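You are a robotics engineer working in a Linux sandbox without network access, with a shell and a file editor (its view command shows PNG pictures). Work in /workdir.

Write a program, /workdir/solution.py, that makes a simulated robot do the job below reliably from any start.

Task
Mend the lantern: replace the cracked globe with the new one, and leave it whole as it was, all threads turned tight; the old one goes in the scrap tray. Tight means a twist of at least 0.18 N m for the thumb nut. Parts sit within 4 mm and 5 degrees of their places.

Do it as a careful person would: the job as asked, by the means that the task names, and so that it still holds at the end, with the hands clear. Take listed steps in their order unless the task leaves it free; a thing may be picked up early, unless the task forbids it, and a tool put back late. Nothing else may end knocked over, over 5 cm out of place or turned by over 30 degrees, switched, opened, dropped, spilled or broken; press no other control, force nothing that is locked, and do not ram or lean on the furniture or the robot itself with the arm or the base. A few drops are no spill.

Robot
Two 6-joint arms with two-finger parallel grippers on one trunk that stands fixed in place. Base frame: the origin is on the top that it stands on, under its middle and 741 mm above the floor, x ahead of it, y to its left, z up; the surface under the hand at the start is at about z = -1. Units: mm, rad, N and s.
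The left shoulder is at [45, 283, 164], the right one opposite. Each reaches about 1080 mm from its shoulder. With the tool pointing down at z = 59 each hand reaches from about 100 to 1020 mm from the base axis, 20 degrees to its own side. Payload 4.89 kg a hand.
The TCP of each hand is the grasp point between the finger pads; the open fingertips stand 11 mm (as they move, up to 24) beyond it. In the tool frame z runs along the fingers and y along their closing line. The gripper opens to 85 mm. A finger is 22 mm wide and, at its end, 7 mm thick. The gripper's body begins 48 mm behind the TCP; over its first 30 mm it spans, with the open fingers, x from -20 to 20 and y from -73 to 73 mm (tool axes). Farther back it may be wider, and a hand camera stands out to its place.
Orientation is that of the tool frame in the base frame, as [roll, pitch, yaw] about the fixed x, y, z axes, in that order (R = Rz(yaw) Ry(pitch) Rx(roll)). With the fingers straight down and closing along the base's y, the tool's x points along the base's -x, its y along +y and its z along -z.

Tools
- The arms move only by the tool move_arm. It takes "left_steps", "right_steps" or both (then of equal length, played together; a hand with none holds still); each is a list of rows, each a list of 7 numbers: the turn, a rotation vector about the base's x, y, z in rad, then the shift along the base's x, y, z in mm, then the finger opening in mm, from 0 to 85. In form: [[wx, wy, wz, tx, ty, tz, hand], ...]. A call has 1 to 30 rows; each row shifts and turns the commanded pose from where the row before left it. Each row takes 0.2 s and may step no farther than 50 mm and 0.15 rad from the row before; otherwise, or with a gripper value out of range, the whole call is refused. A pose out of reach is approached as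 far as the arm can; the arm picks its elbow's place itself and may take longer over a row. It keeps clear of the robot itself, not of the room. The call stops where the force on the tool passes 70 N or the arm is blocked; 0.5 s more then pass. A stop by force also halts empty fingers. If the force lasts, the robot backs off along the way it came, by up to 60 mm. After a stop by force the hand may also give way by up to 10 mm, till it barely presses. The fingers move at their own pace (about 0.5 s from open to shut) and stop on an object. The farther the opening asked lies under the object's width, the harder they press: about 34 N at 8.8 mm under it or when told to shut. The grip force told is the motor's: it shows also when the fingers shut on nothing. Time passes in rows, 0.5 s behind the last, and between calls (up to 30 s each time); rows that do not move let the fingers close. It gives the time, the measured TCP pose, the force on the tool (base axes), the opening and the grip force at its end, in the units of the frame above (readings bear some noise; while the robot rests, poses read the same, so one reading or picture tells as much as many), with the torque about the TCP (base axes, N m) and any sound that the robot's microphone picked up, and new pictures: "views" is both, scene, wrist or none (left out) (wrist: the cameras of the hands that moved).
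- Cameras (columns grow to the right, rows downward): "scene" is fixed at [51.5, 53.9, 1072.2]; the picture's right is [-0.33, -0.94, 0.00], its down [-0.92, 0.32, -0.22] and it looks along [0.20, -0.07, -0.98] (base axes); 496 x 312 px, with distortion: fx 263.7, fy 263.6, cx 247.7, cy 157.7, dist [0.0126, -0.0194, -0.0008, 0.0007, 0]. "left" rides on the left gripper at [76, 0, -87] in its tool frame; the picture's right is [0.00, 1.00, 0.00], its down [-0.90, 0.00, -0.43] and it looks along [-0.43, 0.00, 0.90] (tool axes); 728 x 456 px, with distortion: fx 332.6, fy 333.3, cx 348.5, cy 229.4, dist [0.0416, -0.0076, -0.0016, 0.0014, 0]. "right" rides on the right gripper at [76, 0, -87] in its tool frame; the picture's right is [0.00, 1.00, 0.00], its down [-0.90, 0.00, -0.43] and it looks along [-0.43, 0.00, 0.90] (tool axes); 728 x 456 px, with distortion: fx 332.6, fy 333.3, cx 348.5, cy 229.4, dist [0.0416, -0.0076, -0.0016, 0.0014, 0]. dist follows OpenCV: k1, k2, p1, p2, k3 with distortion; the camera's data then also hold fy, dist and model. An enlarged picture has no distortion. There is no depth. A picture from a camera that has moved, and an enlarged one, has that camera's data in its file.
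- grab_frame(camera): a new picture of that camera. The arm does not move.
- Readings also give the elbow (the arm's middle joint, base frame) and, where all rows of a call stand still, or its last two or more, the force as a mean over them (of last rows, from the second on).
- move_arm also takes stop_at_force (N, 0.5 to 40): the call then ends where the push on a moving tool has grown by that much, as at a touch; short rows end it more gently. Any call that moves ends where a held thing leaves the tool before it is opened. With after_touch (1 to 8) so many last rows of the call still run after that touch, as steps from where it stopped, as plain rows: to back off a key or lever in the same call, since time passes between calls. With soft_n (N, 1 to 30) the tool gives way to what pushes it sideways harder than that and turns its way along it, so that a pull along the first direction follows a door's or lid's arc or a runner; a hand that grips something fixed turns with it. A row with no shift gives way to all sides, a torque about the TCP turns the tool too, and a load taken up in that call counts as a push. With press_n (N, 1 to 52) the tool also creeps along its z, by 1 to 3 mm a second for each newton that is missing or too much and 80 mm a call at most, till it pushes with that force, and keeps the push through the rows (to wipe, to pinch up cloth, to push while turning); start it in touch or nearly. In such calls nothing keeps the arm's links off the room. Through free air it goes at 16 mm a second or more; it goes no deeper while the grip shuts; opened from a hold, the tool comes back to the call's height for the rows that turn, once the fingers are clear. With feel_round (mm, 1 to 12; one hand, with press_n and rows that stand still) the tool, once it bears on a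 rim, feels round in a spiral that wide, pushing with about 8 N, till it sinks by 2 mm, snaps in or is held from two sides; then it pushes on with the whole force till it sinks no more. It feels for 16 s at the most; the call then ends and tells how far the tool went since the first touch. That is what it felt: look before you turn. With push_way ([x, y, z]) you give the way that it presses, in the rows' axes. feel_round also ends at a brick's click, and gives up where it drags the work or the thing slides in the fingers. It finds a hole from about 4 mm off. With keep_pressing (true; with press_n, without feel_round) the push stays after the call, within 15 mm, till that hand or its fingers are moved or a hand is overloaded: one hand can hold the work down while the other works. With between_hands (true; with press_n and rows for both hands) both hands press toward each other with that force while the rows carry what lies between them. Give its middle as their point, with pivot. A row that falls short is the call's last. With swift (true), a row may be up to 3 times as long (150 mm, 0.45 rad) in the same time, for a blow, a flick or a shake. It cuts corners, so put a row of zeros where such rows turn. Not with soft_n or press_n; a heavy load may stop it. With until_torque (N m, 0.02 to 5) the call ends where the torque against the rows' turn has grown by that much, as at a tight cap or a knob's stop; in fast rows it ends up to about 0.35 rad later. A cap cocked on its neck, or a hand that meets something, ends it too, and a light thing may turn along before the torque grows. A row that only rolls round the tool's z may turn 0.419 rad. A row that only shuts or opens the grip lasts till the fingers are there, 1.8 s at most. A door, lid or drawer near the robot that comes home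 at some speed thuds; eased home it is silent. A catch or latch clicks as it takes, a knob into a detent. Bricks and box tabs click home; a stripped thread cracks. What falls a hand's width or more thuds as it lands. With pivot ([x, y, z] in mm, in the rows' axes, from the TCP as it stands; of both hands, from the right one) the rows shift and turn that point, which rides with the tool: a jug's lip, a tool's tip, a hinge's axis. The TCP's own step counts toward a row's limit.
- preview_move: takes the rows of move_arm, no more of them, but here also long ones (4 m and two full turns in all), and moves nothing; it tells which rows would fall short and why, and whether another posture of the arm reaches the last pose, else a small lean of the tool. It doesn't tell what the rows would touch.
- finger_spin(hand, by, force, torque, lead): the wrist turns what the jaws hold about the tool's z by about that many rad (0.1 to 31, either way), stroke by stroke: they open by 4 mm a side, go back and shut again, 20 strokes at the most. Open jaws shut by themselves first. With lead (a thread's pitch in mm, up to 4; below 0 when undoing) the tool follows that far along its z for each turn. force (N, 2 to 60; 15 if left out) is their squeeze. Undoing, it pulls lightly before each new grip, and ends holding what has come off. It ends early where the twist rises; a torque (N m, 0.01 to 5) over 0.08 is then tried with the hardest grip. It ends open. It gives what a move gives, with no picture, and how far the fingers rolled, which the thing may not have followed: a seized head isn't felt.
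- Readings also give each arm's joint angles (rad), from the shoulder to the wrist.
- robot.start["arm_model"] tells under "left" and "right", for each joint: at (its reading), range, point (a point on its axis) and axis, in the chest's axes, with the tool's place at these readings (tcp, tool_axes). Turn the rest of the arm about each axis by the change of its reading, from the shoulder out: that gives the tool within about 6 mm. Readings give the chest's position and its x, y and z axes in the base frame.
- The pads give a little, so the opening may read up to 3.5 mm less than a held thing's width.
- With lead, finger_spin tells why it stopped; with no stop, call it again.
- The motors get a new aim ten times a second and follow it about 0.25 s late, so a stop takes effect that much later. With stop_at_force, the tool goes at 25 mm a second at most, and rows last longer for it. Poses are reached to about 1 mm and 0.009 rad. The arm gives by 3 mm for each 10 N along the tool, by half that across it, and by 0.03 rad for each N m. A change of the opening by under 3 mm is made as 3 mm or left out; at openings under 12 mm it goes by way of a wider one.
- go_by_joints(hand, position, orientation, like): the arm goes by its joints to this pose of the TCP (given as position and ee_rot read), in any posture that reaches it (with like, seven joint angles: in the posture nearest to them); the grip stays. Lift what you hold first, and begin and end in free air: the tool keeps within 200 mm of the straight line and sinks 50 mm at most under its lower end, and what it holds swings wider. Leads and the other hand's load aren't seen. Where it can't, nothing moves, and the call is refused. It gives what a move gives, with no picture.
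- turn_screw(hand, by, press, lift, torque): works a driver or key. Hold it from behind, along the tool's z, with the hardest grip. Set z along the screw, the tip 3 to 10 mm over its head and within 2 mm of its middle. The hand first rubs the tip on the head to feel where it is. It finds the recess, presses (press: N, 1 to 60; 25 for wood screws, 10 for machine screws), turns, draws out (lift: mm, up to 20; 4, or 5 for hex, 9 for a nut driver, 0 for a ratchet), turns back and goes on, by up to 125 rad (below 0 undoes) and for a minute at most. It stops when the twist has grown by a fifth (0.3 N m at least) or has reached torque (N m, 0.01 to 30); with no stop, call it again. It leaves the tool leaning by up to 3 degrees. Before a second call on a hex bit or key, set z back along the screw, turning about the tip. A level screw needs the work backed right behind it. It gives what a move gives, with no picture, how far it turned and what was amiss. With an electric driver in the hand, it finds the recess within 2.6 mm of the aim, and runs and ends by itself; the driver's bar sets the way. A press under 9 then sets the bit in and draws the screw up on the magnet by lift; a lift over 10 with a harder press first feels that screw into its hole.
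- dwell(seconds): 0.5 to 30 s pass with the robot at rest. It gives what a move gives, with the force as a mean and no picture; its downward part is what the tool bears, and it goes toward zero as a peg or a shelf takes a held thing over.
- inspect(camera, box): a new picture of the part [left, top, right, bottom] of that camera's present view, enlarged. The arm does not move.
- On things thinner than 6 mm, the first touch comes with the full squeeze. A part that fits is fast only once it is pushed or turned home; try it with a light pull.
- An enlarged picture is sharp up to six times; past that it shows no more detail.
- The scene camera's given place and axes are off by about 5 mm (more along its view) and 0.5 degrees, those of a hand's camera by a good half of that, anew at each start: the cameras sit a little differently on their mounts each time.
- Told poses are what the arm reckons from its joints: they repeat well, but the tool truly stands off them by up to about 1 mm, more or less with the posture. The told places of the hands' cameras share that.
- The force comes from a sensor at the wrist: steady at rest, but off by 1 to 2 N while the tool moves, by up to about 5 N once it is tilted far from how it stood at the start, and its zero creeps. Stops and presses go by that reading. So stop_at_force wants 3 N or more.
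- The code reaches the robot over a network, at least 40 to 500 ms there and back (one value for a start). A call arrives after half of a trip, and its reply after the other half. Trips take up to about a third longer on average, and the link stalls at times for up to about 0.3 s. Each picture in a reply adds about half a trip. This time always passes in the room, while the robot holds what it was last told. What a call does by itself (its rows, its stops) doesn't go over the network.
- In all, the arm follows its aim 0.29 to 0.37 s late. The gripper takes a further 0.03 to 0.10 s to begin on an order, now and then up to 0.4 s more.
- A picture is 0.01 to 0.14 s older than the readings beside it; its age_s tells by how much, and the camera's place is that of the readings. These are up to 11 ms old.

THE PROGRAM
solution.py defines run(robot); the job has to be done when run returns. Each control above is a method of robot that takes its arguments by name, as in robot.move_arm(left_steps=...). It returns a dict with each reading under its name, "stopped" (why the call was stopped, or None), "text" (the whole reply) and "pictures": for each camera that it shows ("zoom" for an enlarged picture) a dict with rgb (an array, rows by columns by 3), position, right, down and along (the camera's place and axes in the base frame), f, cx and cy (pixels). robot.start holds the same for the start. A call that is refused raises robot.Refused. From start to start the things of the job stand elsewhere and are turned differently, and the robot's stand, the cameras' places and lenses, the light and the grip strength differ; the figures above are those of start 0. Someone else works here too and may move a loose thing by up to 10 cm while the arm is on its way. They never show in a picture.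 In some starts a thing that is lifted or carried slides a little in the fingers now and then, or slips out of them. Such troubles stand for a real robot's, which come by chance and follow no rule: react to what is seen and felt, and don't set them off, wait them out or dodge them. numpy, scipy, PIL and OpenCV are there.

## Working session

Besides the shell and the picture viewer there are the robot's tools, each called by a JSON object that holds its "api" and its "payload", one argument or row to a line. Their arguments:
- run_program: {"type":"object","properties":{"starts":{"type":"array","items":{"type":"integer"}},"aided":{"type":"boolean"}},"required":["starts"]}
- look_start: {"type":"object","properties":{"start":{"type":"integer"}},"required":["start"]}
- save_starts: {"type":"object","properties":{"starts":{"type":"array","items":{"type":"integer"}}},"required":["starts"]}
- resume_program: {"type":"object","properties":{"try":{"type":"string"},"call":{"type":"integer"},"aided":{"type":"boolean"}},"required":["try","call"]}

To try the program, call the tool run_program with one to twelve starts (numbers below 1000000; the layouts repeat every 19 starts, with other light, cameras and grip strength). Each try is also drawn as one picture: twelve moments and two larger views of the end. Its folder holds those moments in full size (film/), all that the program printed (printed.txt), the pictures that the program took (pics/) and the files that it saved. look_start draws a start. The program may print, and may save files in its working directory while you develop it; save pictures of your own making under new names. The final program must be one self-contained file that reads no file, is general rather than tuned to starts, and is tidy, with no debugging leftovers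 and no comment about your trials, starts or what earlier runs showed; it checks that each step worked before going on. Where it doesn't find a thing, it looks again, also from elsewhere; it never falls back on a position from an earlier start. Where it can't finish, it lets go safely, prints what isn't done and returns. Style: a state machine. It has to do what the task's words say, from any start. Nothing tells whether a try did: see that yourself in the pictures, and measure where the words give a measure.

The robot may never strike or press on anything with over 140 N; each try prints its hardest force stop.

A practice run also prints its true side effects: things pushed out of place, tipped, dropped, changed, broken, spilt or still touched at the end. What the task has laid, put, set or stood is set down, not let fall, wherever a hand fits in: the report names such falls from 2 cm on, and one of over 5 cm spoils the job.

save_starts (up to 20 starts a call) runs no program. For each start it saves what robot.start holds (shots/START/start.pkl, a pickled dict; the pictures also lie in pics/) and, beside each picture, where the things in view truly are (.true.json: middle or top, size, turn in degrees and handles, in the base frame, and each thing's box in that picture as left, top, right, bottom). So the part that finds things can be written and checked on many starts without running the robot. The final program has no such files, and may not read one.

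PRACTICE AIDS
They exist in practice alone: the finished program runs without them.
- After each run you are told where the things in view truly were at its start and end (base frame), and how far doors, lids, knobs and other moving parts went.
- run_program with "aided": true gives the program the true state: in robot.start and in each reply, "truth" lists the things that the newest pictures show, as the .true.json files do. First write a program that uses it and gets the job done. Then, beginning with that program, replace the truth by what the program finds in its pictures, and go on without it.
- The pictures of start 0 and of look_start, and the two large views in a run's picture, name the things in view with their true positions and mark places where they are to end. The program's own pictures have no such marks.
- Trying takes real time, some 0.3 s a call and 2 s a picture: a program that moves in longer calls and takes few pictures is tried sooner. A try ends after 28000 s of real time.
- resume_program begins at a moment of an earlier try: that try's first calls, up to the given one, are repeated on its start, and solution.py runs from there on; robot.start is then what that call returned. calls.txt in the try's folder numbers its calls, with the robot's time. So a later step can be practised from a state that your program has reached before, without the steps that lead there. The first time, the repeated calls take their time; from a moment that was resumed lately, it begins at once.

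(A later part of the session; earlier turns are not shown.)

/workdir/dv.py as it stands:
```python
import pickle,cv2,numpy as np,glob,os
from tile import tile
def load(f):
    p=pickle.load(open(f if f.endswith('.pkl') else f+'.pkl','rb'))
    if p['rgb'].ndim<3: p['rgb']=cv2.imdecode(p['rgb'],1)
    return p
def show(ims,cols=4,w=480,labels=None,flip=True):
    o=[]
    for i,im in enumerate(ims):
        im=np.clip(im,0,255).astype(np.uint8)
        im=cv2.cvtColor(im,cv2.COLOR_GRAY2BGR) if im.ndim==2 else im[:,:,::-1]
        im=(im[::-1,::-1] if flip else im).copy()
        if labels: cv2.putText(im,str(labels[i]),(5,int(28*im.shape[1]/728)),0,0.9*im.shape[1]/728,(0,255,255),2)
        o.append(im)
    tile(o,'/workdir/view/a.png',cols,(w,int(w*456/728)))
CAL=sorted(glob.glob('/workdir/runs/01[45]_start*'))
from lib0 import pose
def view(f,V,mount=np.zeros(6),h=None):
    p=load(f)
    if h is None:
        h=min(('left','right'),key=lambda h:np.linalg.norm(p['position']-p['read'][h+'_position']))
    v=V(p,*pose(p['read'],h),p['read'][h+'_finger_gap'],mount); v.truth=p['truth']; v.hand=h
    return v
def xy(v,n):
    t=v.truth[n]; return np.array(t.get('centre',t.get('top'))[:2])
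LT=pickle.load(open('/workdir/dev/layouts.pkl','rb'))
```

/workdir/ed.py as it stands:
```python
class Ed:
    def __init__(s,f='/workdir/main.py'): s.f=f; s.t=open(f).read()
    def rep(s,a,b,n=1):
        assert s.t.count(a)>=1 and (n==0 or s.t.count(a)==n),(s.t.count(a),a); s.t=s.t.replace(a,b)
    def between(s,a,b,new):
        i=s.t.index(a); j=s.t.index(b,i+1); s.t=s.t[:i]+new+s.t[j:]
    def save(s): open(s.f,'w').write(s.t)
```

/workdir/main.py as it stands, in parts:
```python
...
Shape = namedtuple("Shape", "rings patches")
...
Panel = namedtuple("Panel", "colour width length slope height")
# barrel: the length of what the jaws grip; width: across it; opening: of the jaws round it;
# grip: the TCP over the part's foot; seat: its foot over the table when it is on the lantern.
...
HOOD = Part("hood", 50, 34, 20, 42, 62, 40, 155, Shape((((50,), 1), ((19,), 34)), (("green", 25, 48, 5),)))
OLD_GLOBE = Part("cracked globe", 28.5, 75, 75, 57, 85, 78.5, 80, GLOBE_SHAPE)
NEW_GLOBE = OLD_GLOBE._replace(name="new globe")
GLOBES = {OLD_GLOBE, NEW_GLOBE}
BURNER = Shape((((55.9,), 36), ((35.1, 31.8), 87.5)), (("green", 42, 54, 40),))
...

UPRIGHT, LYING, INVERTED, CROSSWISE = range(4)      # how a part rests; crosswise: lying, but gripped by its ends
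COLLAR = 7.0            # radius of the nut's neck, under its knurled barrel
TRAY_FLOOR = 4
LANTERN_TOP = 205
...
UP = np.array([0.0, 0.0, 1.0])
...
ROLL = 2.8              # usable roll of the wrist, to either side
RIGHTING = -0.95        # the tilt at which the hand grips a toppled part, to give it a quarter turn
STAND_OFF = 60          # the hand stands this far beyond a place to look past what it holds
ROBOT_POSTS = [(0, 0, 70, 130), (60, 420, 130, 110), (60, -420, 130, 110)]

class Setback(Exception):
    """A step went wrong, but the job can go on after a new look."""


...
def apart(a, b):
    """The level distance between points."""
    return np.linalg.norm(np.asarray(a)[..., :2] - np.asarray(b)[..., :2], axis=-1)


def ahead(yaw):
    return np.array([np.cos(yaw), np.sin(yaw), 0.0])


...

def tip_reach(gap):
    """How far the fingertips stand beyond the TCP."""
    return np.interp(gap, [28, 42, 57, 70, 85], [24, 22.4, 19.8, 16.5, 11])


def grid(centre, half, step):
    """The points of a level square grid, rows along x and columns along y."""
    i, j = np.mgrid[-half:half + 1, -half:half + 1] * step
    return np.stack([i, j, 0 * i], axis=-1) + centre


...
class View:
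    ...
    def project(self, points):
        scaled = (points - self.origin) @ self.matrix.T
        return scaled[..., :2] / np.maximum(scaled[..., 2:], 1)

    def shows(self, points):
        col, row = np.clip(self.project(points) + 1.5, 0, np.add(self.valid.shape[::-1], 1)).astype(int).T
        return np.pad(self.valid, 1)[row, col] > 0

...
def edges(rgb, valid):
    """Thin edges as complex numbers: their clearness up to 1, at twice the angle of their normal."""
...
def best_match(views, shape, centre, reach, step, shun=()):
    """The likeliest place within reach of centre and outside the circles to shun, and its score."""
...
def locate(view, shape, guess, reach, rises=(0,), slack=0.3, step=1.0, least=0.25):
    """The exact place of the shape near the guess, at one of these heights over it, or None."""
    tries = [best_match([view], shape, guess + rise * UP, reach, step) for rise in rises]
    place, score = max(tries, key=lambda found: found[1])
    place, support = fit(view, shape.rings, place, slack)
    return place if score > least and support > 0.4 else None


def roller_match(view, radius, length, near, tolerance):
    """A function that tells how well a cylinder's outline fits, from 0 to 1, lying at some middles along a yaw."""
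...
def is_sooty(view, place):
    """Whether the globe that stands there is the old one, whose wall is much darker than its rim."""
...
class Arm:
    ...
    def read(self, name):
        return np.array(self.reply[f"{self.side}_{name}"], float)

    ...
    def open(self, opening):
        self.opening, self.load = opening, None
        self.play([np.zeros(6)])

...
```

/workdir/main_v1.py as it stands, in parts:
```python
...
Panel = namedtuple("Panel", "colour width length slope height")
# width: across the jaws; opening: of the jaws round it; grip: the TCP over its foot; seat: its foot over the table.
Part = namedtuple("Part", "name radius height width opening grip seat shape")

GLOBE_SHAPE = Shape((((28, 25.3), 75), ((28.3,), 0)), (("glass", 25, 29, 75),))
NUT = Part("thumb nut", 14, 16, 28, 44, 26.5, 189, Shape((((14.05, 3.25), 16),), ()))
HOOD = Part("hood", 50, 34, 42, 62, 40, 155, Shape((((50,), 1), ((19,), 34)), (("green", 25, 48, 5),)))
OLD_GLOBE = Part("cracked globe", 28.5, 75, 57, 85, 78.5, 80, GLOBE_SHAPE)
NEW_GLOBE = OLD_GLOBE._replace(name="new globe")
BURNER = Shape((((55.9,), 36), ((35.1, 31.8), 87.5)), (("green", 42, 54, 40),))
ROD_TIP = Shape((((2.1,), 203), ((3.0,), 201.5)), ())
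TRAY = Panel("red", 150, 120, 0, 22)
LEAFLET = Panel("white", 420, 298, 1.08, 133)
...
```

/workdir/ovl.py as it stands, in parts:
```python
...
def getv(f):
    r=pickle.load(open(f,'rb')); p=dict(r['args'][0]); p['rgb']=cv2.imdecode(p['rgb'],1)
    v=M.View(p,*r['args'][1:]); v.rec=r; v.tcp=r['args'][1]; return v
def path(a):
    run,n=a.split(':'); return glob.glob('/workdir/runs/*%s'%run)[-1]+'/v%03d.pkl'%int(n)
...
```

{"api": "run_program", "payload": {
  "starts": [7,41,39],
  "aided": true
}}

```text
start 7: the program ran to its end; ended at 1183 s after 1302 calls; force stops 0; side effects: none; picture: runs/020_start7/film.png
truly, at the start (base frame, mm): hire lantern middle [203.0, 98.0, 93.0], turned -119.0 degrees; new globe middle [205.0, -189.0, 29.0], turned 165.0 degrees; lantern hood middle [203.0, 98.0, 164.0], turned -119.0 degrees; thumb nut middle [203.0, 98.0, 189.0], turned -119.0 degrees; scrap tray inside top [186.0, 275.0, -4.0], turned -76.0 degrees; lantern leaflet middle [480.0, 0.0, 125.0], turned -80.0 degrees
truly, at the end (base frame, mm): 
Setback: the hand met something on the way down to the thumb nut.
Setback: something is in the way under the cracked globe.
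Setback: something is in the way under the cracked globe.
Setback: something is in the way under the cracked globe.
Setback: the hood slipped out of the fingers.
Not finished, as the step 'approach' keeps failing: the thumb nut is not on the lantern; the thumb nut has not been tightened.

start 41: the program ran to its end; ended at 1137 s after 671 calls; force stops 0; side effects: none; picture: runs/020_start41/film.png
truly, at the start (base frame, mm): hire lantern middle [165.0, -57.0, 96.0], turned -112.0 degrees; new globe middle [360.0, -10.0, 32.0], turned 65.0 degrees; lantern hood middle [165.0, -57.0, 166.0], turned -112.0 degrees; thumb nut middle [165.0, -57.0, 191.0], turned -112.0 degrees; cracked globe middle [165.0, -57.0, 112.0], turned -112.0 degrees; scrap tray inside top [313.0, 241.0, -2.0], turned -98.0 degrees; lantern leaflet middle [624.0, 72.0, 127.0], turned -109.0 degrees
truly, at the end (base frame, mm): hire lantern middle [164.0, -58.0, 96.0], turned -106.0 degrees; new globe middle [163.0, -57.0, 112.0], turned 66.0 degrees; lantern hood middle [163.0, -58.0, 166.0], turned -102.0 degrees; thumb nut middle [164.0, -58.0, 191.0], turned 102.0 degrees; cracked globe middle [314.0, 240.0, 36.0], turned 167.0 degrees; scrap tray inside top [313.0, 241.0, -2.0], turned -98.0 degrees
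Setback: the thumb nut slipped out of the fingers.
Setback: the thumb nut does not go onto its seat.
Setback: something is in the way under the thumb nut.
Setback: the thumb nut slipped out of the fingers.
Setback: the thumb nut slipped out of the fingers.
Setback: the thumb nut does not go onto its seat.
Setback: something is in the way under the thumb nut.
Setback: something is in the way under the thumb nut.
Setback: the thumb nut slipped out of the fingers.
The thumb nut withstands 0.29 N m.
Done: the lantern has its new globe and the cracked one is in the scrap tray.

start 39: the program ran to its end; ended at 724 s after 482 calls; force stops 0; side effects: none; picture: runs/020_start39/film.png
truly, at the start (base frame, mm): hire lantern middle [394.0, -97.0, 92.0], turned -143.0 degrees; new globe middle [169.0, -38.0, 28.0], turned -151.0 degrees; lantern hood middle [394.0, -97.0, 163.0], turned -143.0 degrees; thumb nut middle [394.0, -97.0, 188.0], turned -143.0 degrees; cracked globe middle [394.0, -97.0, 108.0], turned -143.0 degrees; scrap tray inside top [319.0, 242.0, -5.0], turned -95.0 degrees; lantern leaflet middle [658.0, 25.0, 123.0], turned -84.0 degrees; scrap tray middle [319.0, 242.0, 6.0], turned -95.0 degrees
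truly, at the end (base frame, mm): hire lantern middle [394.0, -97.0, 92.0], turned -142.0 degrees; new globe middle [169.0, -38.0, 28.0], turned -151.0 degrees; lantern hood middle [394.0, -97.0, 163.0], turned -142.0 degrees; thumb nut middle [439.0, -264.0, 4.0], turned -118.0 degrees; cracked globe middle [394.0, -97.0, 108.0], turned -142.0 degrees; scrap tray inside top [319.0, 242.0, -5.0], turned -95.0 degrees
Not finished, as the step 'approach' keeps failing: the new globe is not on the lantern; the thumb nut is not on the lantern; the cracked globe is not in the scrap tray; the thumb nut has not been tightened.
```

```bash
cd /workdir && for s in 7 41 39; do echo == $s; grep -E "LYING|LIE|EXC|MOVED|turn_up" runs/020_start$s/log.txt | cut -c1-170 | sed 's/array//g' | head -24; done
```

```text
== 7
  EXC Setback('the hand met something on the way down to the thumb nut')
STATE turn_up thumb nut TABLE right #163 259s
  LYING v037 thumb nut reach 20 score 0.62 yaw -34 [247.3 -70.6  -8.1] err [ 3.3 -0.6] tilt 90
  LIE v037 thumb nut (([249. , -71.7,  -8.1]), 1, ([2.5])) ([244.0, -70.0, 6.0], 90, 57.0)
  LYING v038 thumb nut reach 40 score 0.56 yaw -33 [246.7 -69.7  -8.1] err [2.7 0.3] tilt 90
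  LYING v043 thumb nut reach 25 score 0.51 yaw -35 [245.9 -70.4  -8.1] err [ 1.9 -0.4] tilt 90
  LYING v045 thumb nut reach 10 score 0.42 yaw -43 [ 31.  -24.9  -8.1] err [-213.    45.1] tilt 90
  LYING v044 thumb nut reach 260 score 0.53 yaw 80 [  0.5 -10.6  -8.1] err [-243.5   59.4] tilt 90
  LYING v046 thumb nut reach 10 score 0.42 yaw 94 [  3.2 -13.4  -8.1] err [-240.8   56.6] tilt 90
  LYING v048 thumb nut reach 10 score 0.57 yaw -32 [246.7 -69.   -8.1] err [2.7 1. ] tilt 90
  LYING v047 thumb nut reach 260 score 0.54 yaw -33 [246.7 -69.4  -8.1] err [2.7 0.6] tilt 90
  LYING v049 thumb nut reach 10 score 0.58 yaw -33 [246.8 -69.   -8.1] err [2.8 1. ] tilt 90
  LYING v051 thumb nut reach 10 score 0.66 yaw -34 [247.7 -70.9  -8.1] err [ 3.7 -0.9] tilt 90
  LIE v051 thumb nut (([249.3, -72. ,  -8.1]), 1, ([2.5])) ([244.0, -70.0, 6.0], 90, 57.0)
  LYING v052 thumb nut reach 40 score 0.58 yaw -33 [246.4 -70.   -8.1] err [ 2.4 -0. ] tilt 90
  LYING v057 thumb nut reach 25 score 0.51 yaw -33 [245.7 -70.6  -8.1] err [ 1.7 -0.6] tilt 90
  LYING v059 thumb nut reach 10 score 0.51 yaw -33 [245.9 -70.7  -8.1] err [ 1.9 -0.7] tilt 90
  LYING v058 thumb nut reach 260 score 0.55 yaw -94 [27.7 54.  -8.1] err [-216.3  124. ] tilt 90
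  LYING v060 thumb nut reach 10 score 0.52 yaw -93 [27.1 54.  -8.1] err [-216.9  124. ] tilt 90
  LYING v062 thumb nut reach 10 score 0.49 yaw -36 [247.7 -69.3  -8.1] err [3.7 0.7] tilt 90
  LYING v061 thumb nut reach 260 score 0.58 yaw -35 [249.5 -66.9  -8.1] err [5.5 3.1] tilt 90
  LYING v063 thumb nut reach 10 score 0.55 yaw -32 [246.8 -68.9  -8.1] err [2.8 1.1] tilt 90
  LYING v065 thumb nut reach 10 score 0.65 yaw -34 [247.1 -70.7  -8.1] err [ 3.1 -0.7] tilt 90
  LIE v065 thumb nut (([248.8, -71.8,  -8.1]), 1, ([2.5])) ([244.0, -70.0, 6.0], 90, 57.0)
== 41
STATE turn_up thumb nut TABLE right #138 238s
  LYING v031 thumb nut reach 20 score 0.67 yaw -21 [ 317.7 -201.3   -5.6] err [-3.3  1.7] tilt 90
  LIE v031 thumb nut (([ 319.5, -202. ,   -5.6]), 1, ([2.8])) ([321.0, -203.0, 8.0], 90, -111.0)
  LYING v032 thumb nut reach 40 score 0.64 yaw -22 [ 317.8 -201.4   -5.6] err [-3.2  1.6] tilt 90
  LIE v032 thumb nut (([ 315.9, -200.7,   -5.6]), 1, ([-0.4])) ([321.0, -203.0, 8.0], 90, -111.0)
STATE turn_up thumb nut TABLE right #168 279s
   MOVED thumb nut [ 305. -159.    5.] [ 305. -159.    2.] 180
  LIE v033 thumb nut (([ 304.6, -159.7,   -5.6]), 0, None) ([305.0, -159.0, 2.0], 180, -1.0)
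STATE turn_up cracked globe TABLE right #247 392s
   MOVED cracked globe [245.  80.  23.] [238.  78.  23.] 90
  LYING v043 cracked globe reach 20 score 0.89 yaw -79 [236.6  78.1  -5.6] err [-1.4  0.1] tilt 90
  LIE v043 cracked globe (([236.6,  78.1,  -5.6]), 1, ([-1.4,  1.8])) ([238.0, 78.0, 23.0], 90, -170.0)
  LYING v044 cracked globe reach 40 score 0.86 yaw -79 [236.6  79.2  -5.6] err [-1.4  1.2] tilt 90
  LIE v044 cracked globe (([236.6,  79.2,  -5.6]), 1, ([-1.4,  1.8])) ([238.0, 78.0, 23.0], 90, -170.0)
STATE turn_up cracked globe TABLE right #268 437s
  LIE v060 thumb nut (([ 304.6, -157. ,   -5.6]), 0, None) ([305.0, -159.0, 2.0], 180, -1.0)
  EXC Slipped('the thumb nut slipped out of the fingers')
   MOVED thumb nut [119. -21. 154.] [263.  38.   2.] 180
  LYING v068 thumb nut reach 25 score 0.27 yaw 35 [168.4 -40.7  -5.6] err [-94.6 -78.7] tilt 180
  LIE v070 thumb nut (([260. ,  37.3,  -5.6]), 0, None) ([263.0, 38.0, 2.0], 180, 19.0)
  LIE v071 thumb nut (([262.2,  37.8,  -5.6]), 0, None) ([263.0, 38.0, 2.0], 180, 19.0)
  EXC Setback('the thumb nut does not go onto its seat')
  EXC Setback('something is in the way under the thumb nut')
  EXC Slipped('the thumb nut slipped out of the fingers')
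== 39
STATE turn_up thumb nut TABLE right #137 244s
  LYING v031 thumb nut reach 20 score 0.65 yaw -29 [ 442.3 -264.4   -8.7] err [ 3.3 -0.4] tilt 90
  LIE v031 thumb nut (([ 444.1, -265.4,   -8.7]), 1, ([2.6])) ([439.0, -264.0, 4.0], 90, -118.0)
  LYING v032 thumb nut reach 40 score 0.49 yaw -27 [ 444.5 -265.    -8.7] err [ 5.5 -1. ] tilt 90
  LYING v037 thumb nut reach 25 score 0.61 yaw -28 [ 442.3 -264.    -8.7] err [ 3.3 -0. ] tilt 90
  LIE v037 thumb nut (([ 440.6, -263.1,   -8.7]), 1, ([-0.5])) ([439.0, -264.0, 4.0], 90, -118.0)
  LYING v038 thumb nut reach 40 score 0.56 yaw -27 [ 442.8 -264.4   -8.7] err [ 3.8 -0.4] tilt 90
  LYING v043 thumb nut reach 25 score 0.57 yaw -27 [ 442.  -264.5   -8.7] err [ 3.  -0.5] tilt 90
  LYING v045 thumb nut reach 10 score 0.60 yaw -28 [ 441.9 -264.3   -8.7] err [ 2.9 -0.3] tilt 90
  LYING v044 thumb nut reach 260 score 0.57 yaw -25 [ 443.3 -265.    -8.7] err [ 4.3 -1. ] tilt 90
  LYING v046 thumb nut reach 10 score 0.60 yaw -29 [ 441.8 -264.5   -8.7] err [ 2.8 -0.5] tilt 90
  LIE v046 thumb nut (([ 440. , -263.5,   -8.7]), 1, ([-0.5])) ([439.0, -264.0, 4.0], 90, -118.0)
  LYING v047 thumb nut reach 40 score 0.52 yaw -28 [ 442.3 -264.1   -8.7] err [ 3.3 -0.1] tilt 90
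  LYING v052 thumb nut reach 25 score 0.52 yaw -26 [ 444.3 -265.8   -8.7] err [ 5.3 -1.8] tilt 90
  LYING v054 thumb nut reach 10 score 0.56 yaw -27 [ 441.9 -264.3   -8.7] err [ 2.9 -0.3] tilt 90
  LYING v053 thumb nut reach 260 score 0.55 yaw -32 [ 444.1 -265.8   -8.7] err [ 5.1 -1.8] tilt 90
  LYING v055 thumb nut reach 10 score 0.59 yaw -27 [ 441.9 -264.5   -8.7] err [ 2.9 -0.5] tilt 90
  LYING v057 thumb nut reach 10 score 0.48 yaw -27 [ 442.2 -264.    -8.7] err [3.2 0. ] tilt 90
  LYING v056 thumb nut reach 260 score 0.48 yaw -31 [ 442.3 -263.5   -8.7] err [3.3 0.5] tilt 90
  LYING v058 thumb nut reach 10 score 0.50 yaw -29 [ 442.3 -263.9   -8.7] err [3.3 0.1] tilt 90
  LYING v060 thumb nut reach 10 score 0.63 yaw -27 [ 442.2 -264.4   -8.7] err [ 3.2 -0.4] tilt 90
  LIE v060 thumb nut (([ 444. , -265.3,   -8.7]), 1, ([2.7])) ([439.0, -264.0, 4.0], 90, -118.0)
  LYING v061 thumb nut reach 40 score 0.57 yaw -27 [ 442.1 -264.4   -8.7] err [ 3.1 -0.4] tilt 90
  LYING v066 thumb nut reach 25 score 0.59 yaw -27 [ 441.7 -264.4   -8.7] err [ 2.7 -0.4] tilt 90
```

```bash
cd /workdir && cat > crop.py <<'E'
import sys,numpy as np,cv2
from ovl import *
NAME={"thumb nut": "thumb nut", "hood": "lantern hood", "cracked globe": "cracked globe", "new globe": "new globe"}
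def crop(v,c3,r,n=260):
    c=v.project(c3); s=v.lens[0,0]*r/((c3-v.origin)@v.told_axes[2]); h=int(n*456/728)
    k=2*s/h; A=np.array([[k,0,c[0]-k*n/2],[0,k,c[1]-s]])
    return cv2.warpAffine(v.rgb,A,(n,h),flags=cv2.INTER_CUBIC|cv2.WARP_INVERSE_MAP).clip(0,255)
if __name__=='__main__':
    ims=[]
    for a in sys.argv[4:]:
        v=getv(path(a)); ims.append(crop(v,np.array(v.rec['truth'][NAME[sys.argv[1]]]['centre']),float(sys.argv[2]),400))
    show(ims,int(sys.argv[3]),400,sys.argv[4:])
E
python3 crop.py "thumb nut" 22 4 020_start41:{31,32,33,60,61,70,71,72} 020_start39:{31,32,37,45} 020_start7:{37,38,43,51}
```

```text
(no output)
```

View /workdir/view/a.png

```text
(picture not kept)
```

```bash
cd /workdir && sed -n '/^def roller_match/,/^def is_sooty/p' main.py; grep -B3 -A3 -E "EXC Setback\('(the hand met|something)" runs/020_start7/log.txt | grep -v preview | cut -c1-150 | head -34
```

```text
def roller_match(view, radius, length, near, tolerance):
    """A function that tells how well a cylinder's outline fits, from 0 to 1, lying at some middles along a yaw."""
    scale = min(1.5 * np.linalg.norm(near - view.origin) / view.lens[0, 0] / tolerance, 1)
    field = edges(*(cv2.resize(image, None, None, scale, scale, cv2.INTER_AREA) for image in (view.rgb, view.valid)))
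    field = np.pad(3.5 * gaussian_filter(field, 1.5), 1)
    arc = np.linspace(0, np.pi, 13)[:, None]
    side = np.linspace(-length / 2, length / 2, int(5 * length / radius) + 2)[:, None]

    def scores(middles, yaw):
        axis, middles = ahead(yaw), middles[:, None]
        across = np.cross(axis, view.origin - middles)
        across *= radius / np.linalg.norm(across, axis=-1, keepdims=True)
        found = []
        for way in (-1, 1):
            end = middles + way * length / 2 * axis
            bulge = np.cross(axis, across) * np.sign((view.origin - end) @ axis * way)[..., None]
            for line in (middles + way * across + side * axis, end + np.cos(arc) * across + np.sin(arc) * bulge):
                col, row = ((view.project(line) + 0.5) * scale).T
                normal = np.diff(col, axis=0) - 1j * np.diff(row, axis=0)
                row, col = (np.clip((pixel[1:] + pixel[:-1]) / 2 + 1, 0, size - 1).astype(int)
                            for pixel, size in zip((row, col), field.shape))
                found.append((field[row, col] * np.conj(normal) / (normal + 1e-9)).real)
        return np.vstack(found).mean(axis=0)

    return scores


def find_lying(view, part, centre, reach):
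    """The likeliest place, within reach of centre, of the part on its side; the yaw of its axis; the score."""
    middle, yaw, step, swing = centre + part.radius * UP, 0.0, part.radius / 6, np.pi / 2
    for _ in range(3):
        scores = roller_match(view, part.radius, part.barrel, middle, max(step / 2, 0.03 * part.radius + 0.2))
        middles = grid(middle, int(reach / step), step).reshape(-1, 3)
        middles = middles[view.shows(middles) | (apart(middles, middle) < step)]
        yaws = yaw + np.linspace(-swing, swing, 17)
        table = np.array([scores(middles, turn) for turn in yaws])
        i, j = np.unravel_index(table.argmax(), table.shape)
        middle, yaw, reach, step, swing = middles[j], yaws[i], 1.5 * step, step / 2.5, swing / 5
    return middle - part.radius * UP, yaw, table.max()


def find_loose(view, part, guess, reach):
    """The place of a part near the guess or None, how it rests and, if it lies, the yaws where its top may be."""
    place = locate(view, part.shape, guess, reach, least=0.5)
    if place is not None or part is HOOD:
        return place, UPRIGHT, None
    place, yaw, score = find_lying(view, part, guess, reach)
    tops = np.array([yaw, yaw + np.pi])
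    if part is NUT:
        middle = place + part.radius * UP
        necks = roller_match(view, COLLAR, 4, middle, 0.6)(np.array([middle - 8 * ahead(top) for top in tops]), yaw)
        tops = tops[[necks.argmax()]]
        place = place - 2 * ahead(tops[0])
    return place if score > 0.6 else None, LYING, tops


def is_sooty(view, place):
    #132 211s r 9  [275.4, -53.4, 291.7] j-2.15 F [-1.0, -0.3, -1.2] T -0.03 g 44.5 0.1  
    #133 213s r 6  [275.7, -54.4, 107.0] j-2.15 F [-1.2, -0.2, -0.5] T -0.02 g 44.0 0.0  
    #134 219s r 18 {'stop_at_force': 6} [272.1, -51.6, 42.9] j-2.14 F [-1.0, -0.2, -1.3] T -0.04 g 44.5 0.1 d): the arm was blocked (forearm on someth
  EXC Setback('the hand met something on the way down to the thumb nut')
STATE recover thumb nut TABLE right #134 219s
    #135 220s r 1  [272.0, -51.5, 43.0] j-2.14 F [-0.9, -0.3, -1.6] T -0.03 g 44.5 0.1  
    #136 223s r 9  [272.7, -52.2, 292.2] j-2.14 F [-1.2, 0.3, -1.2] T -0.09 g 44.5 0.1  
--
    #680 808s r 8  [152.9, -29.2, 122.9] j2.08 F [-1.4, 0.2, -2.3] T 0.0 g 56.3 39.3  
    #681 814s r 18 {'stop_at_force': 4} [152.4, -29.3, 40.2] j2.09 F [-1.2, -0.3, -1.6] T 0.0 g 56.3 38.5 d): the force on the tool changed by as mu 
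  LOC v159 set_down new globe score 0.13 support 0.36 NONE [189.3 -60.   -6.3] err [-15.7 128.    2.2]
  EXC Setback('something is in the way under the cracked globe')
STATE recover cracked globe TABLE right #682 814s
    #683 817s r 9  [152.4, -29.4, 303.8] j2.09 F [-1.4, 0.2, -2.7] T -0.02 g 56.3 38.3  
STATE carry cracked globe TABLE right #683 817s
--
    #867 917s r 6  [220.7, 266.3, 164.1] j2.08 F [0.4, 0.4, -1.5] T 0.01 g 56.3 38.3  
    #868 921s r 18 {'stop_at_force': 4} [220.9, 267.0, 100.3] j2.08 F [0.4, -0.1, 0.0] T 0.0 g 56.3 38.9 ): the force on the tool changed by as muc 
  LOC v166 set_down cracked globe score 0.54 support 0.87  [220.9 266.8  21.8] err [ 18.9 168.8 -49.7]
  EXC Setback('something is in the way under the cracked globe')
STATE recover cracked globe TRAY right #869 921s
    #870 923s r 7  [221.0, 266.2, 303.1] j2.08 F [0.2, 0.6, -2.1] T -0.01 g 56.3 38.8  
    #872 928s r 17  [231.9, 149.2, 412.2] j0.00 F [0.1, 0.3, -1.9] T -0.02 g 56.3 38.7  
--
    #1038 988s r 6  [220.7, 274.2, 163.6] j0.52 F [0.5, -0.2, -1.3] T 0.01 g 56.3 38.4  
    #1039 992s r 18 {'stop_at_force': 4} [220.3, 274.6, 99.8] j0.52 F [0.4, 0.1, 0.4] T 0.01 g 56.3 37.7 ): the force on the tool changed by as muc 
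  LOC v173 set_down cracked globe score 0.49 support 0.83  [220.5 274.9  21.5] err [ 18.5 176.9 -50. ]
  EXC Setback('something is in the way under the cracked globe')
STATE recover cracked globe TRAY right #1040 992s
    #1041 995s r 7  [220.5, 274.6, 303.4] j0.52 F [0.9, -0.4, -2.0] T 0.0 g 56.3 38.8  
    #1043 997s r 7  [230.5, 150.1, 412.2] j0.00 F [0.7, 0.4, -2.1] T -0.01 g 56.3 38.6  
```

```bash
cd /workdir && python3 - <<'E'
import pickle,numpy as np
np.set_printoptions(precision=3,suppress=True)
s=pickle.load(open('/workdir/shots/13/start.pkl','rb'))
for h in ('left','right'):
    m=s['arm_model'][h]; print(h,m['at'],m['tcp'],s[h+'_elbow'],s['chest position'])
    for p,a in zip(m['point'],m['axis']): print('  ',np.array(p),np.array(a))
E
grep -E "#13[34] " runs/020_start7/log.txt | cut -c1-60; grep -E "^ *134" runs/020_start7/calls.txt | cut -c1-400; awk '/#660 /,/#682 /' runs/020_start7/log.txt | grep -v preview | cut -c1-130 | tail -12; python3 ovl.py 3 530 020_start7:{165,168,172} | cut -c1-100
```

```text
left [-0.06981, -0.18117, 0.00017, 1.44321, 1.26117, 1.57045, -0.07069] [465.1, 313.9, 295.1] [-15.9, 407.9, 582.0] [0.1, -0.1, 164.0]
   [ 60. 420.   0.] [ 0.  0. -1.]
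   [ 69.6 282.3   0. ] [-0.07   0.998  0.   ]
   [ 69.6 282.3   0. ] [0. 0. 0.]
   [-15.9 407.7 418.1] [-0.07   0.998  0.   ]
   [356.6 433.7 537.2] [ 0.07  -0.998  0.   ]
   [365.5 307.  537.2] [ 0.998  0.07  -0.001]
   [465.2 314.  437.2] [0.001 0.    1.   ]
right [0.54402, -0.0576, 0.0, 1.39312, 1.33675, 1.57062, 0.54367] [381.7, -68.8, 273.8] [35.0, -426.9, 588.2] [0.1, -0.1, 164.0]
   [  60. -420.    0.] [0. 0. 1.]
   [ -11.4 -301.9    0. ] [-0.517  0.856  0.   ]
   [ -11.4 -301.9    0. ] [0. 0. 0.]
   [  35.5 -426.7  424.3] [-0.517  0.856  0.   ]
   [ 361.6 -229.4  515.7] [ 0.517 -0.856  0.   ]
   [ 295.9 -120.7  515.7] [-0.856 -0.517 -0.001]
   [381.6 -68.9 415.8] [ 0.001  0.001 -1.   ]
    #133 213s r 6  [275.7, -54.4, 107.0] j-2.15 F [-1.2, -0.
    #134 219s r 18 {'stop_at_force': 6} [272.1, -51.6, 42.9]
STATE recover thumb nut TABLE right #134 219s
134 219.1 s move_arm
020_start7:168 lantern [201.46878882  98.65811653  -8.22167269] [202.   98.   -8.5]
020_start7:168 rod [201.62490076  98.56153101  -8.09212451] [202.   98.   -8.5]
```

View /workdir/view/a.png

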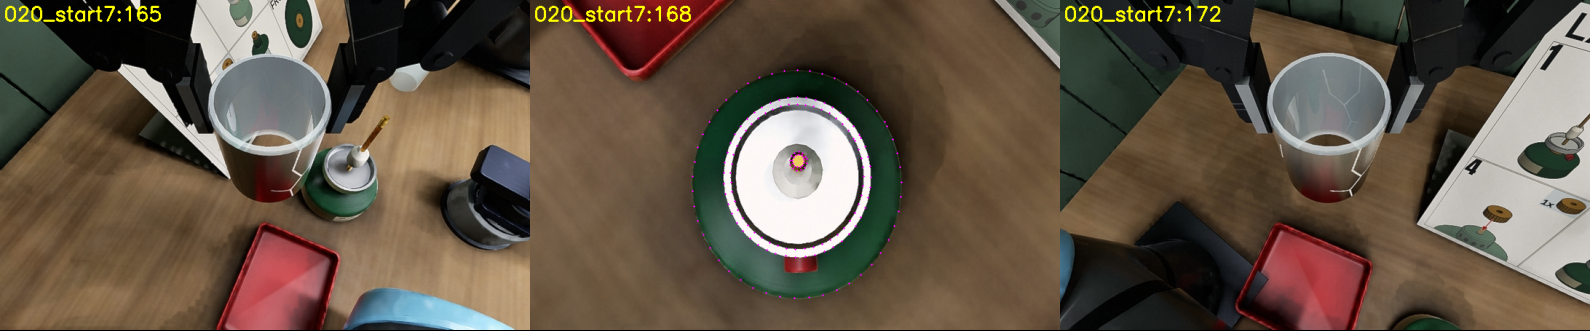

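```bash
cd /workdir && grep -h -B1 -E "Slipped" runs/020_start41/log.txt | grep "#" | cut -c1-100; grep -h -E "LOST|MOVED" runs/020_start41/log.txt | tail -12; grep -h "LOST" runs/020_start7/log.txt | uniq; grep -B14 "#681 " runs/020_start7/log.txt | grep -v preview | cut -c1-130
```

```text
    #360 591s r 3  [162.8, -57.9, 254.3] j-2.80 F [-0.9, 0.2, -0.2] T 0.0 g 0.0 27.5 ): the held thi
    #433 726s r 7  [295.3, 77.6, 99.0] j-0.25 F [0.2, 0.4, 0.7] T 0.0 g 0.0 27.3 ): the held thing l
    #463 762s r 23  [271.5, 56.3, 253.8] j-0.56 F [-0.3, 0.5, -0.4] T -0.01 g 0.0 27.2 ): the held t
    #541 917s r 7  [421.3, -159.1, 86.6] j-0.61 F [0.6, 0.3, 0.5] T 0.0 g 0.0 25.8 ): the held thing
   MOVED thumb nut [ 305. -159.    5.] [ 305. -159.    2.] 180
   MOVED cracked globe [245.  80.  23.] [238.  78.  23.] 90
   MOVED thumb nut [119. -21. 154.] [263.  38.   2.] 180
  LOST ('thumb nut', [263.0, 38.0, 2.0], 180)
  LOST ('thumb nut', [312.0, 94.0, 2.0], 180)
  LOST ('thumb nut', [290.0, 73.0, 2.0], 180)
   MOVED new globe [162. -58. 112.] [165. -57. 112.] 1
   MOVED lantern hood [166. -57. 167.] [163. -58. 166.] 0
  LOST ('thumb nut', [439.0, -145.0, 2.0], 0)
  LOST ('thumb nut', [290.0, -55.0, 0.0], 0)
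  LOST ('thumb nut', [244.0, -70.0, 6.0], 90)
  LOST ('thumb nut', [284.0, -56.0, 6.0], 90)
  LOST ('lantern hood', [202.0, 98.0, 164.0], 0)
STATE grasp cracked globe TABLE right #670 787s
    #671 790s r 9  [224.6, 252.5, 292.1] j1.90 F [1.2, 0.9, 0.4] T 0.23 g 85.1 0.0  
    #672 792s r 5  [225.2, 252.9, 114.6] j1.90 F [0.8, 0.0, 0.6] T 0.14 g 85.1 0.1  
    #673 796s r 16 {'stop_at_force': 6} [225.2, 252.8, 75.4] j1.90 F [0.8, 0.3, 0.7] T 0.16 g 85.1 0.0  
    #674 798s r 1  [225.4, 252.8, 75.7] j1.90 F [0.8, -0.1, 0.8] T 0.12 g 56.3 38.7  
STATE lift cracked globe TABLE right #674 798s
    #675 800s r 3 {'stop_at_force': 7} [225.4, 252.9, 91.7] j1.90 F [1.0, 0.4, -0.9] T 0.18 g 56.3 37.7  
    #676 802s r 8  [225.5, 253.1, 303.0] j1.90 F [1.2, 0.3, -0.9] T 0.15 g 56.3 38.7  
STATE turn_up cracked globe TABLE right #676 802s
STATE carry cracked globe TABLE right #676 802s
    #679 806s r 14  [152.7, -28.7, 303.5] j2.08 F [-1.3, 0.7, -2.2] T -0.03 g 56.3 38.1  
STATE set_down cracked globe TABLE right #679 806s
    #680 808s r 8  [152.9, -29.2, 122.9] j2.08 F [-1.4, 0.2, -2.3] T 0.0 g 56.3 39.3  
    #681 814s r 18 {'stop_at_force': 4} [152.4, -29.3, 40.2] j2.09 F [-1.2, -0.3, -1.6] T 0.0 g 56.3 38.5 d): the force on the too
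```

```bash
cd /workdir && cat > e5.py <<'E'
from ed import Ed
e=Ed()
e.between('# barrel: the length','OLD_GLOBE = Part','''# width: across the jaws; opening: of the jaws round it; grip: the TCP over its foot; seat: its foot over the table
# when it is on the lantern; topples: the leans at which it can come to rest, each with the cylinders that outline it
# then (radius, from, to; along its axis from its middle).
Part = namedtuple("Part", "name radius height width opening grip seat shape topples")

QUARTER = np.pi / 2
KNURL, NECK = (14, -2, 8), (6.5, -8, -2)
NUT = Part("thumb nut", 14, 16, 28, 44, 26.5, 189, Shape((((14.05, 3.25), 16),), (("warm", 6, 13, 16),)),
           ((0.675, (KNURL, (3.25, 8, 8))), (QUARTER, (KNURL, NECK)), (np.pi, (KNURL, NECK, (3.6, -8, -8)))))
HOOD = Part("hood", 50, 34, 42, 62, 40, 155, Shape((((50,), 1), ((19,), 34)), (("green", 25, 48, 5),)), ())
''')
e.between('OLD_GLOBE = Part','NEW_GLOBE =','''OLD_GLOBE = Part("cracked globe", 28.5, 75, 57, 85, 78.5, 80,
                 Shape((((28, 25.3), 75), ((28.3,), 0)), (("glass", 25, 29, 75),)), ((QUARTER, ((28.5, -37.5, 37.5),)),))
''')
e.between('UPRIGHT, LYING','TRAY_FLOOR = 4','')
e.between('RIGHTING = ','STAND_OFF = ','')
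e.rep('''class Setback(''','''# How a part is gripped: the hand's tilt, the part's lean toward the hand's yaw, or a lying part by its two ends.
Stance = namedtuple("Stance", "tilt lean by_ends", defaults=(0.0, 0.0, False))


class Setback(''')
e.rep(''']


# How a part is gripped''',''']

# How a part is gripped''')
e.rep('''def tip_reach(''','''def leaning(yaw, lean):
    """The upright, leant by that angle toward `yaw`."""
    return np.cos(lean) * UP + np.sin(lean) * ahead(yaw)


def to_middle(part, lean):
    """From the place of a part that rests at that lean up to its middle."""
    return np.interp(lean, [0, QUARTER, np.pi], [part.height / 2, part.radius, part.height / 2]) * UP


def tip_reach(''')
e.between('def roller_match(','def is_sooty(','''def outline(cylinder, middles, axis, eye):
    """The two sides and the two ends of a cylinder's outline as seen from the eye, for each of the middles."""
    radius, first, last = cylinder
    across = np.cross(axis, eye - middles)[:, None]
    across *= radius / np.linalg.norm(across, axis=-1, keepdims=True)
    arc = np.linspace(0, np.pi, 5 + int(min(radius, 16) / 2))[:, None]
    for way, along in ((-1, first), (1, last)):
        end = middles[:, None] + along * axis
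        bulge = np.cross(axis, across) * np.sign(way * (eye - end) @ axis)[..., None]
        yield end + np.cos(arc) * across + np.sin(arc) * bulge
        if abs(axis[2]) < 0.9:
            yield middles[:, None] + way * across + np.linspace(first, last, 1 + int(2 * (last - first) ** 0.5))[:, None] * axis


def outline_match(view, cylinders, middles, axes, tolerance):
    """How well the cylinders' outlines fit, from 0 to about 1, for each of the axes at each of the middles."""
    scale = min(1.5 * np.linalg.norm(middles.mean(axis=0) - view.origin) / view.lens[0, 0] / tolerance, 1)
    field = edges(*(cv2.resize(image, None, None, scale, scale, cv2.INTER_AREA) for image in (view.rgb, view.valid)))
    field = np.pad(3.5 * gaussian_filter(field, 1.5), 1)

    def along(line):
        pixels = (view.project(line) + 0.5) * scale
        col, row = np.clip((pixels[:, 1:] + pixels[:, :-1]) / 2 + 1, 0, np.subtract(field.shape[::-1], 1)).astype(int).T
        run, fall = np.diff(pixels, axis=1).T
        return (field[row, col] * np.exp(2j * np.arctan2(fall, run))).real

    return np.array([np.vstack([along(line) for cylinder in cylinders
                                for line in outline(cylinder, middles, axis, view.origin)]).mean(axis=0) for axis in axes])


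def find_toppled(view, part, centre, reach):
    """The likeliest way that the part lies toppled within reach of centre: the score, place, lean and yaw."""
    found = []
    for lean, cylinders in part.topples:
        middle, yaw, span, step, swing = centre + to_middle(part, lean), 0.0, reach, part.radius / 6, np.pi
        for count in (28, 11, 11):
            middles = grid(middle, int(span / step), step).reshape(-1, 3)
            middles = middles[view.shows(middles) | (apart(middles, middle) < step)]
            yaws = yaw + np.linspace(-swing, swing, count if lean < np.pi else 1)
            axes = [leaning(turn, lean) for turn in yaws]
            scores = outline_match(view, cylinders, middles, axes, max(step / 2, 0.2 + 0.03 * part.radius))
            i, j = np.unravel_index(scores.argmax(), scores.shape)
            middle, yaw, span, step, swing = middles[j], yaws[i], 1.5 * step, step / 2.5, 2.5 * swing / count
        found.append((scores.max(), middle - to_middle(part, lean), lean, yaw))
    return max(found, key=lambda one: one[0], default=(0.0, centre, 0.0, 0.0))


def find_loose(view, part, guess, reach):
    """The place, lean and yaw of a loose part near the guess, or None."""
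    place = locate(view, part.shape, guess, reach, least=0.5)
    if place is not None and not (part is NUT and best_match([view], NECK_ON_TOP, place, 1.5, 0.5)[1] > 0.15):
        return place, 0.0, 0.0
    score, *pose = find_toppled(view, part, guess, reach)
    return pose if score > 0.56 else None


''')
e.rep('GLOBES = {','NECK_ON_TOP = Shape((((6.5,), 16), ((6.5,), 10)), ())\nGLOBES = {')
e.save()
E
python3 e5.py; cat > t5.py <<'E'
import sys,time,re,numpy as np
from ovl import *
np.set_printoptions(precision=1,suppress=True)
up=[];n=0
for d in sorted(glob.glob('runs/%s*'%sys.argv[1])):
  L=open(d+'/log.txt').read(); seen=set()
  for m in re.finditer(r'LOC v(\d+) (approach|let_go|search) thumb nut score ([\d.]+)',L):
    v=getv(d+'/v%s.pkl'%m.group(1)); x=v.rec['truth']['thumb nut']; t=np.array(x['centre']); c=v.rec['calls'][0]
    if c[1][2]>50: continue
    inv=M.apart(t,c[1])<c[2]+2; tilt=x['tilt'] if inv else -1
    p=M.locate(v,M.NUT.shape,c[1],c[2]); nk=M.best_match([v],M.NECK_ON_TOP,p,1.5,0.5)[1] if p is not None else -1
    if tilt==0: up.append(nk); continue
    k=(tilt,*np.round(v.origin/40))
    if k in seen: continue
    seen.add(k)
    r=[M.find_toppled(v,M.NUT._replace(topples=(tp,)),c[1],c[2]) for tp in M.NUT.topples]; b=max(r,key=lambda o:o[0])
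    print(d[5:],m.group(1),'tilt',tilt,'up',m.group(3),'neck %.2f'%nk,*['%.2f'%o[0] for o in r],(b[1]-t)[:2] if inv else '','%.0f'%((np.degrees(b[3])-x['yaw'])%360))
print('upright neck',len(up),np.sort(up)[-5:].round(2).tolist())
E
python3 t5.py "0[12][80]"
```

```text
Traceback (most recent call last):
  File "/workdir/t5.py", line 2, in <module>
    from ovl import *
  File "/workdir/ovl.py", line 2, in <module>
    import main as M
  File "/workdir/main.py", line 601, in <module>
    def grip_point(part, place, yaw, tilt, lie=UPRIGHT):
                                               ^^^^^^^
NameError: name 'UPRIGHT' is not defined
```

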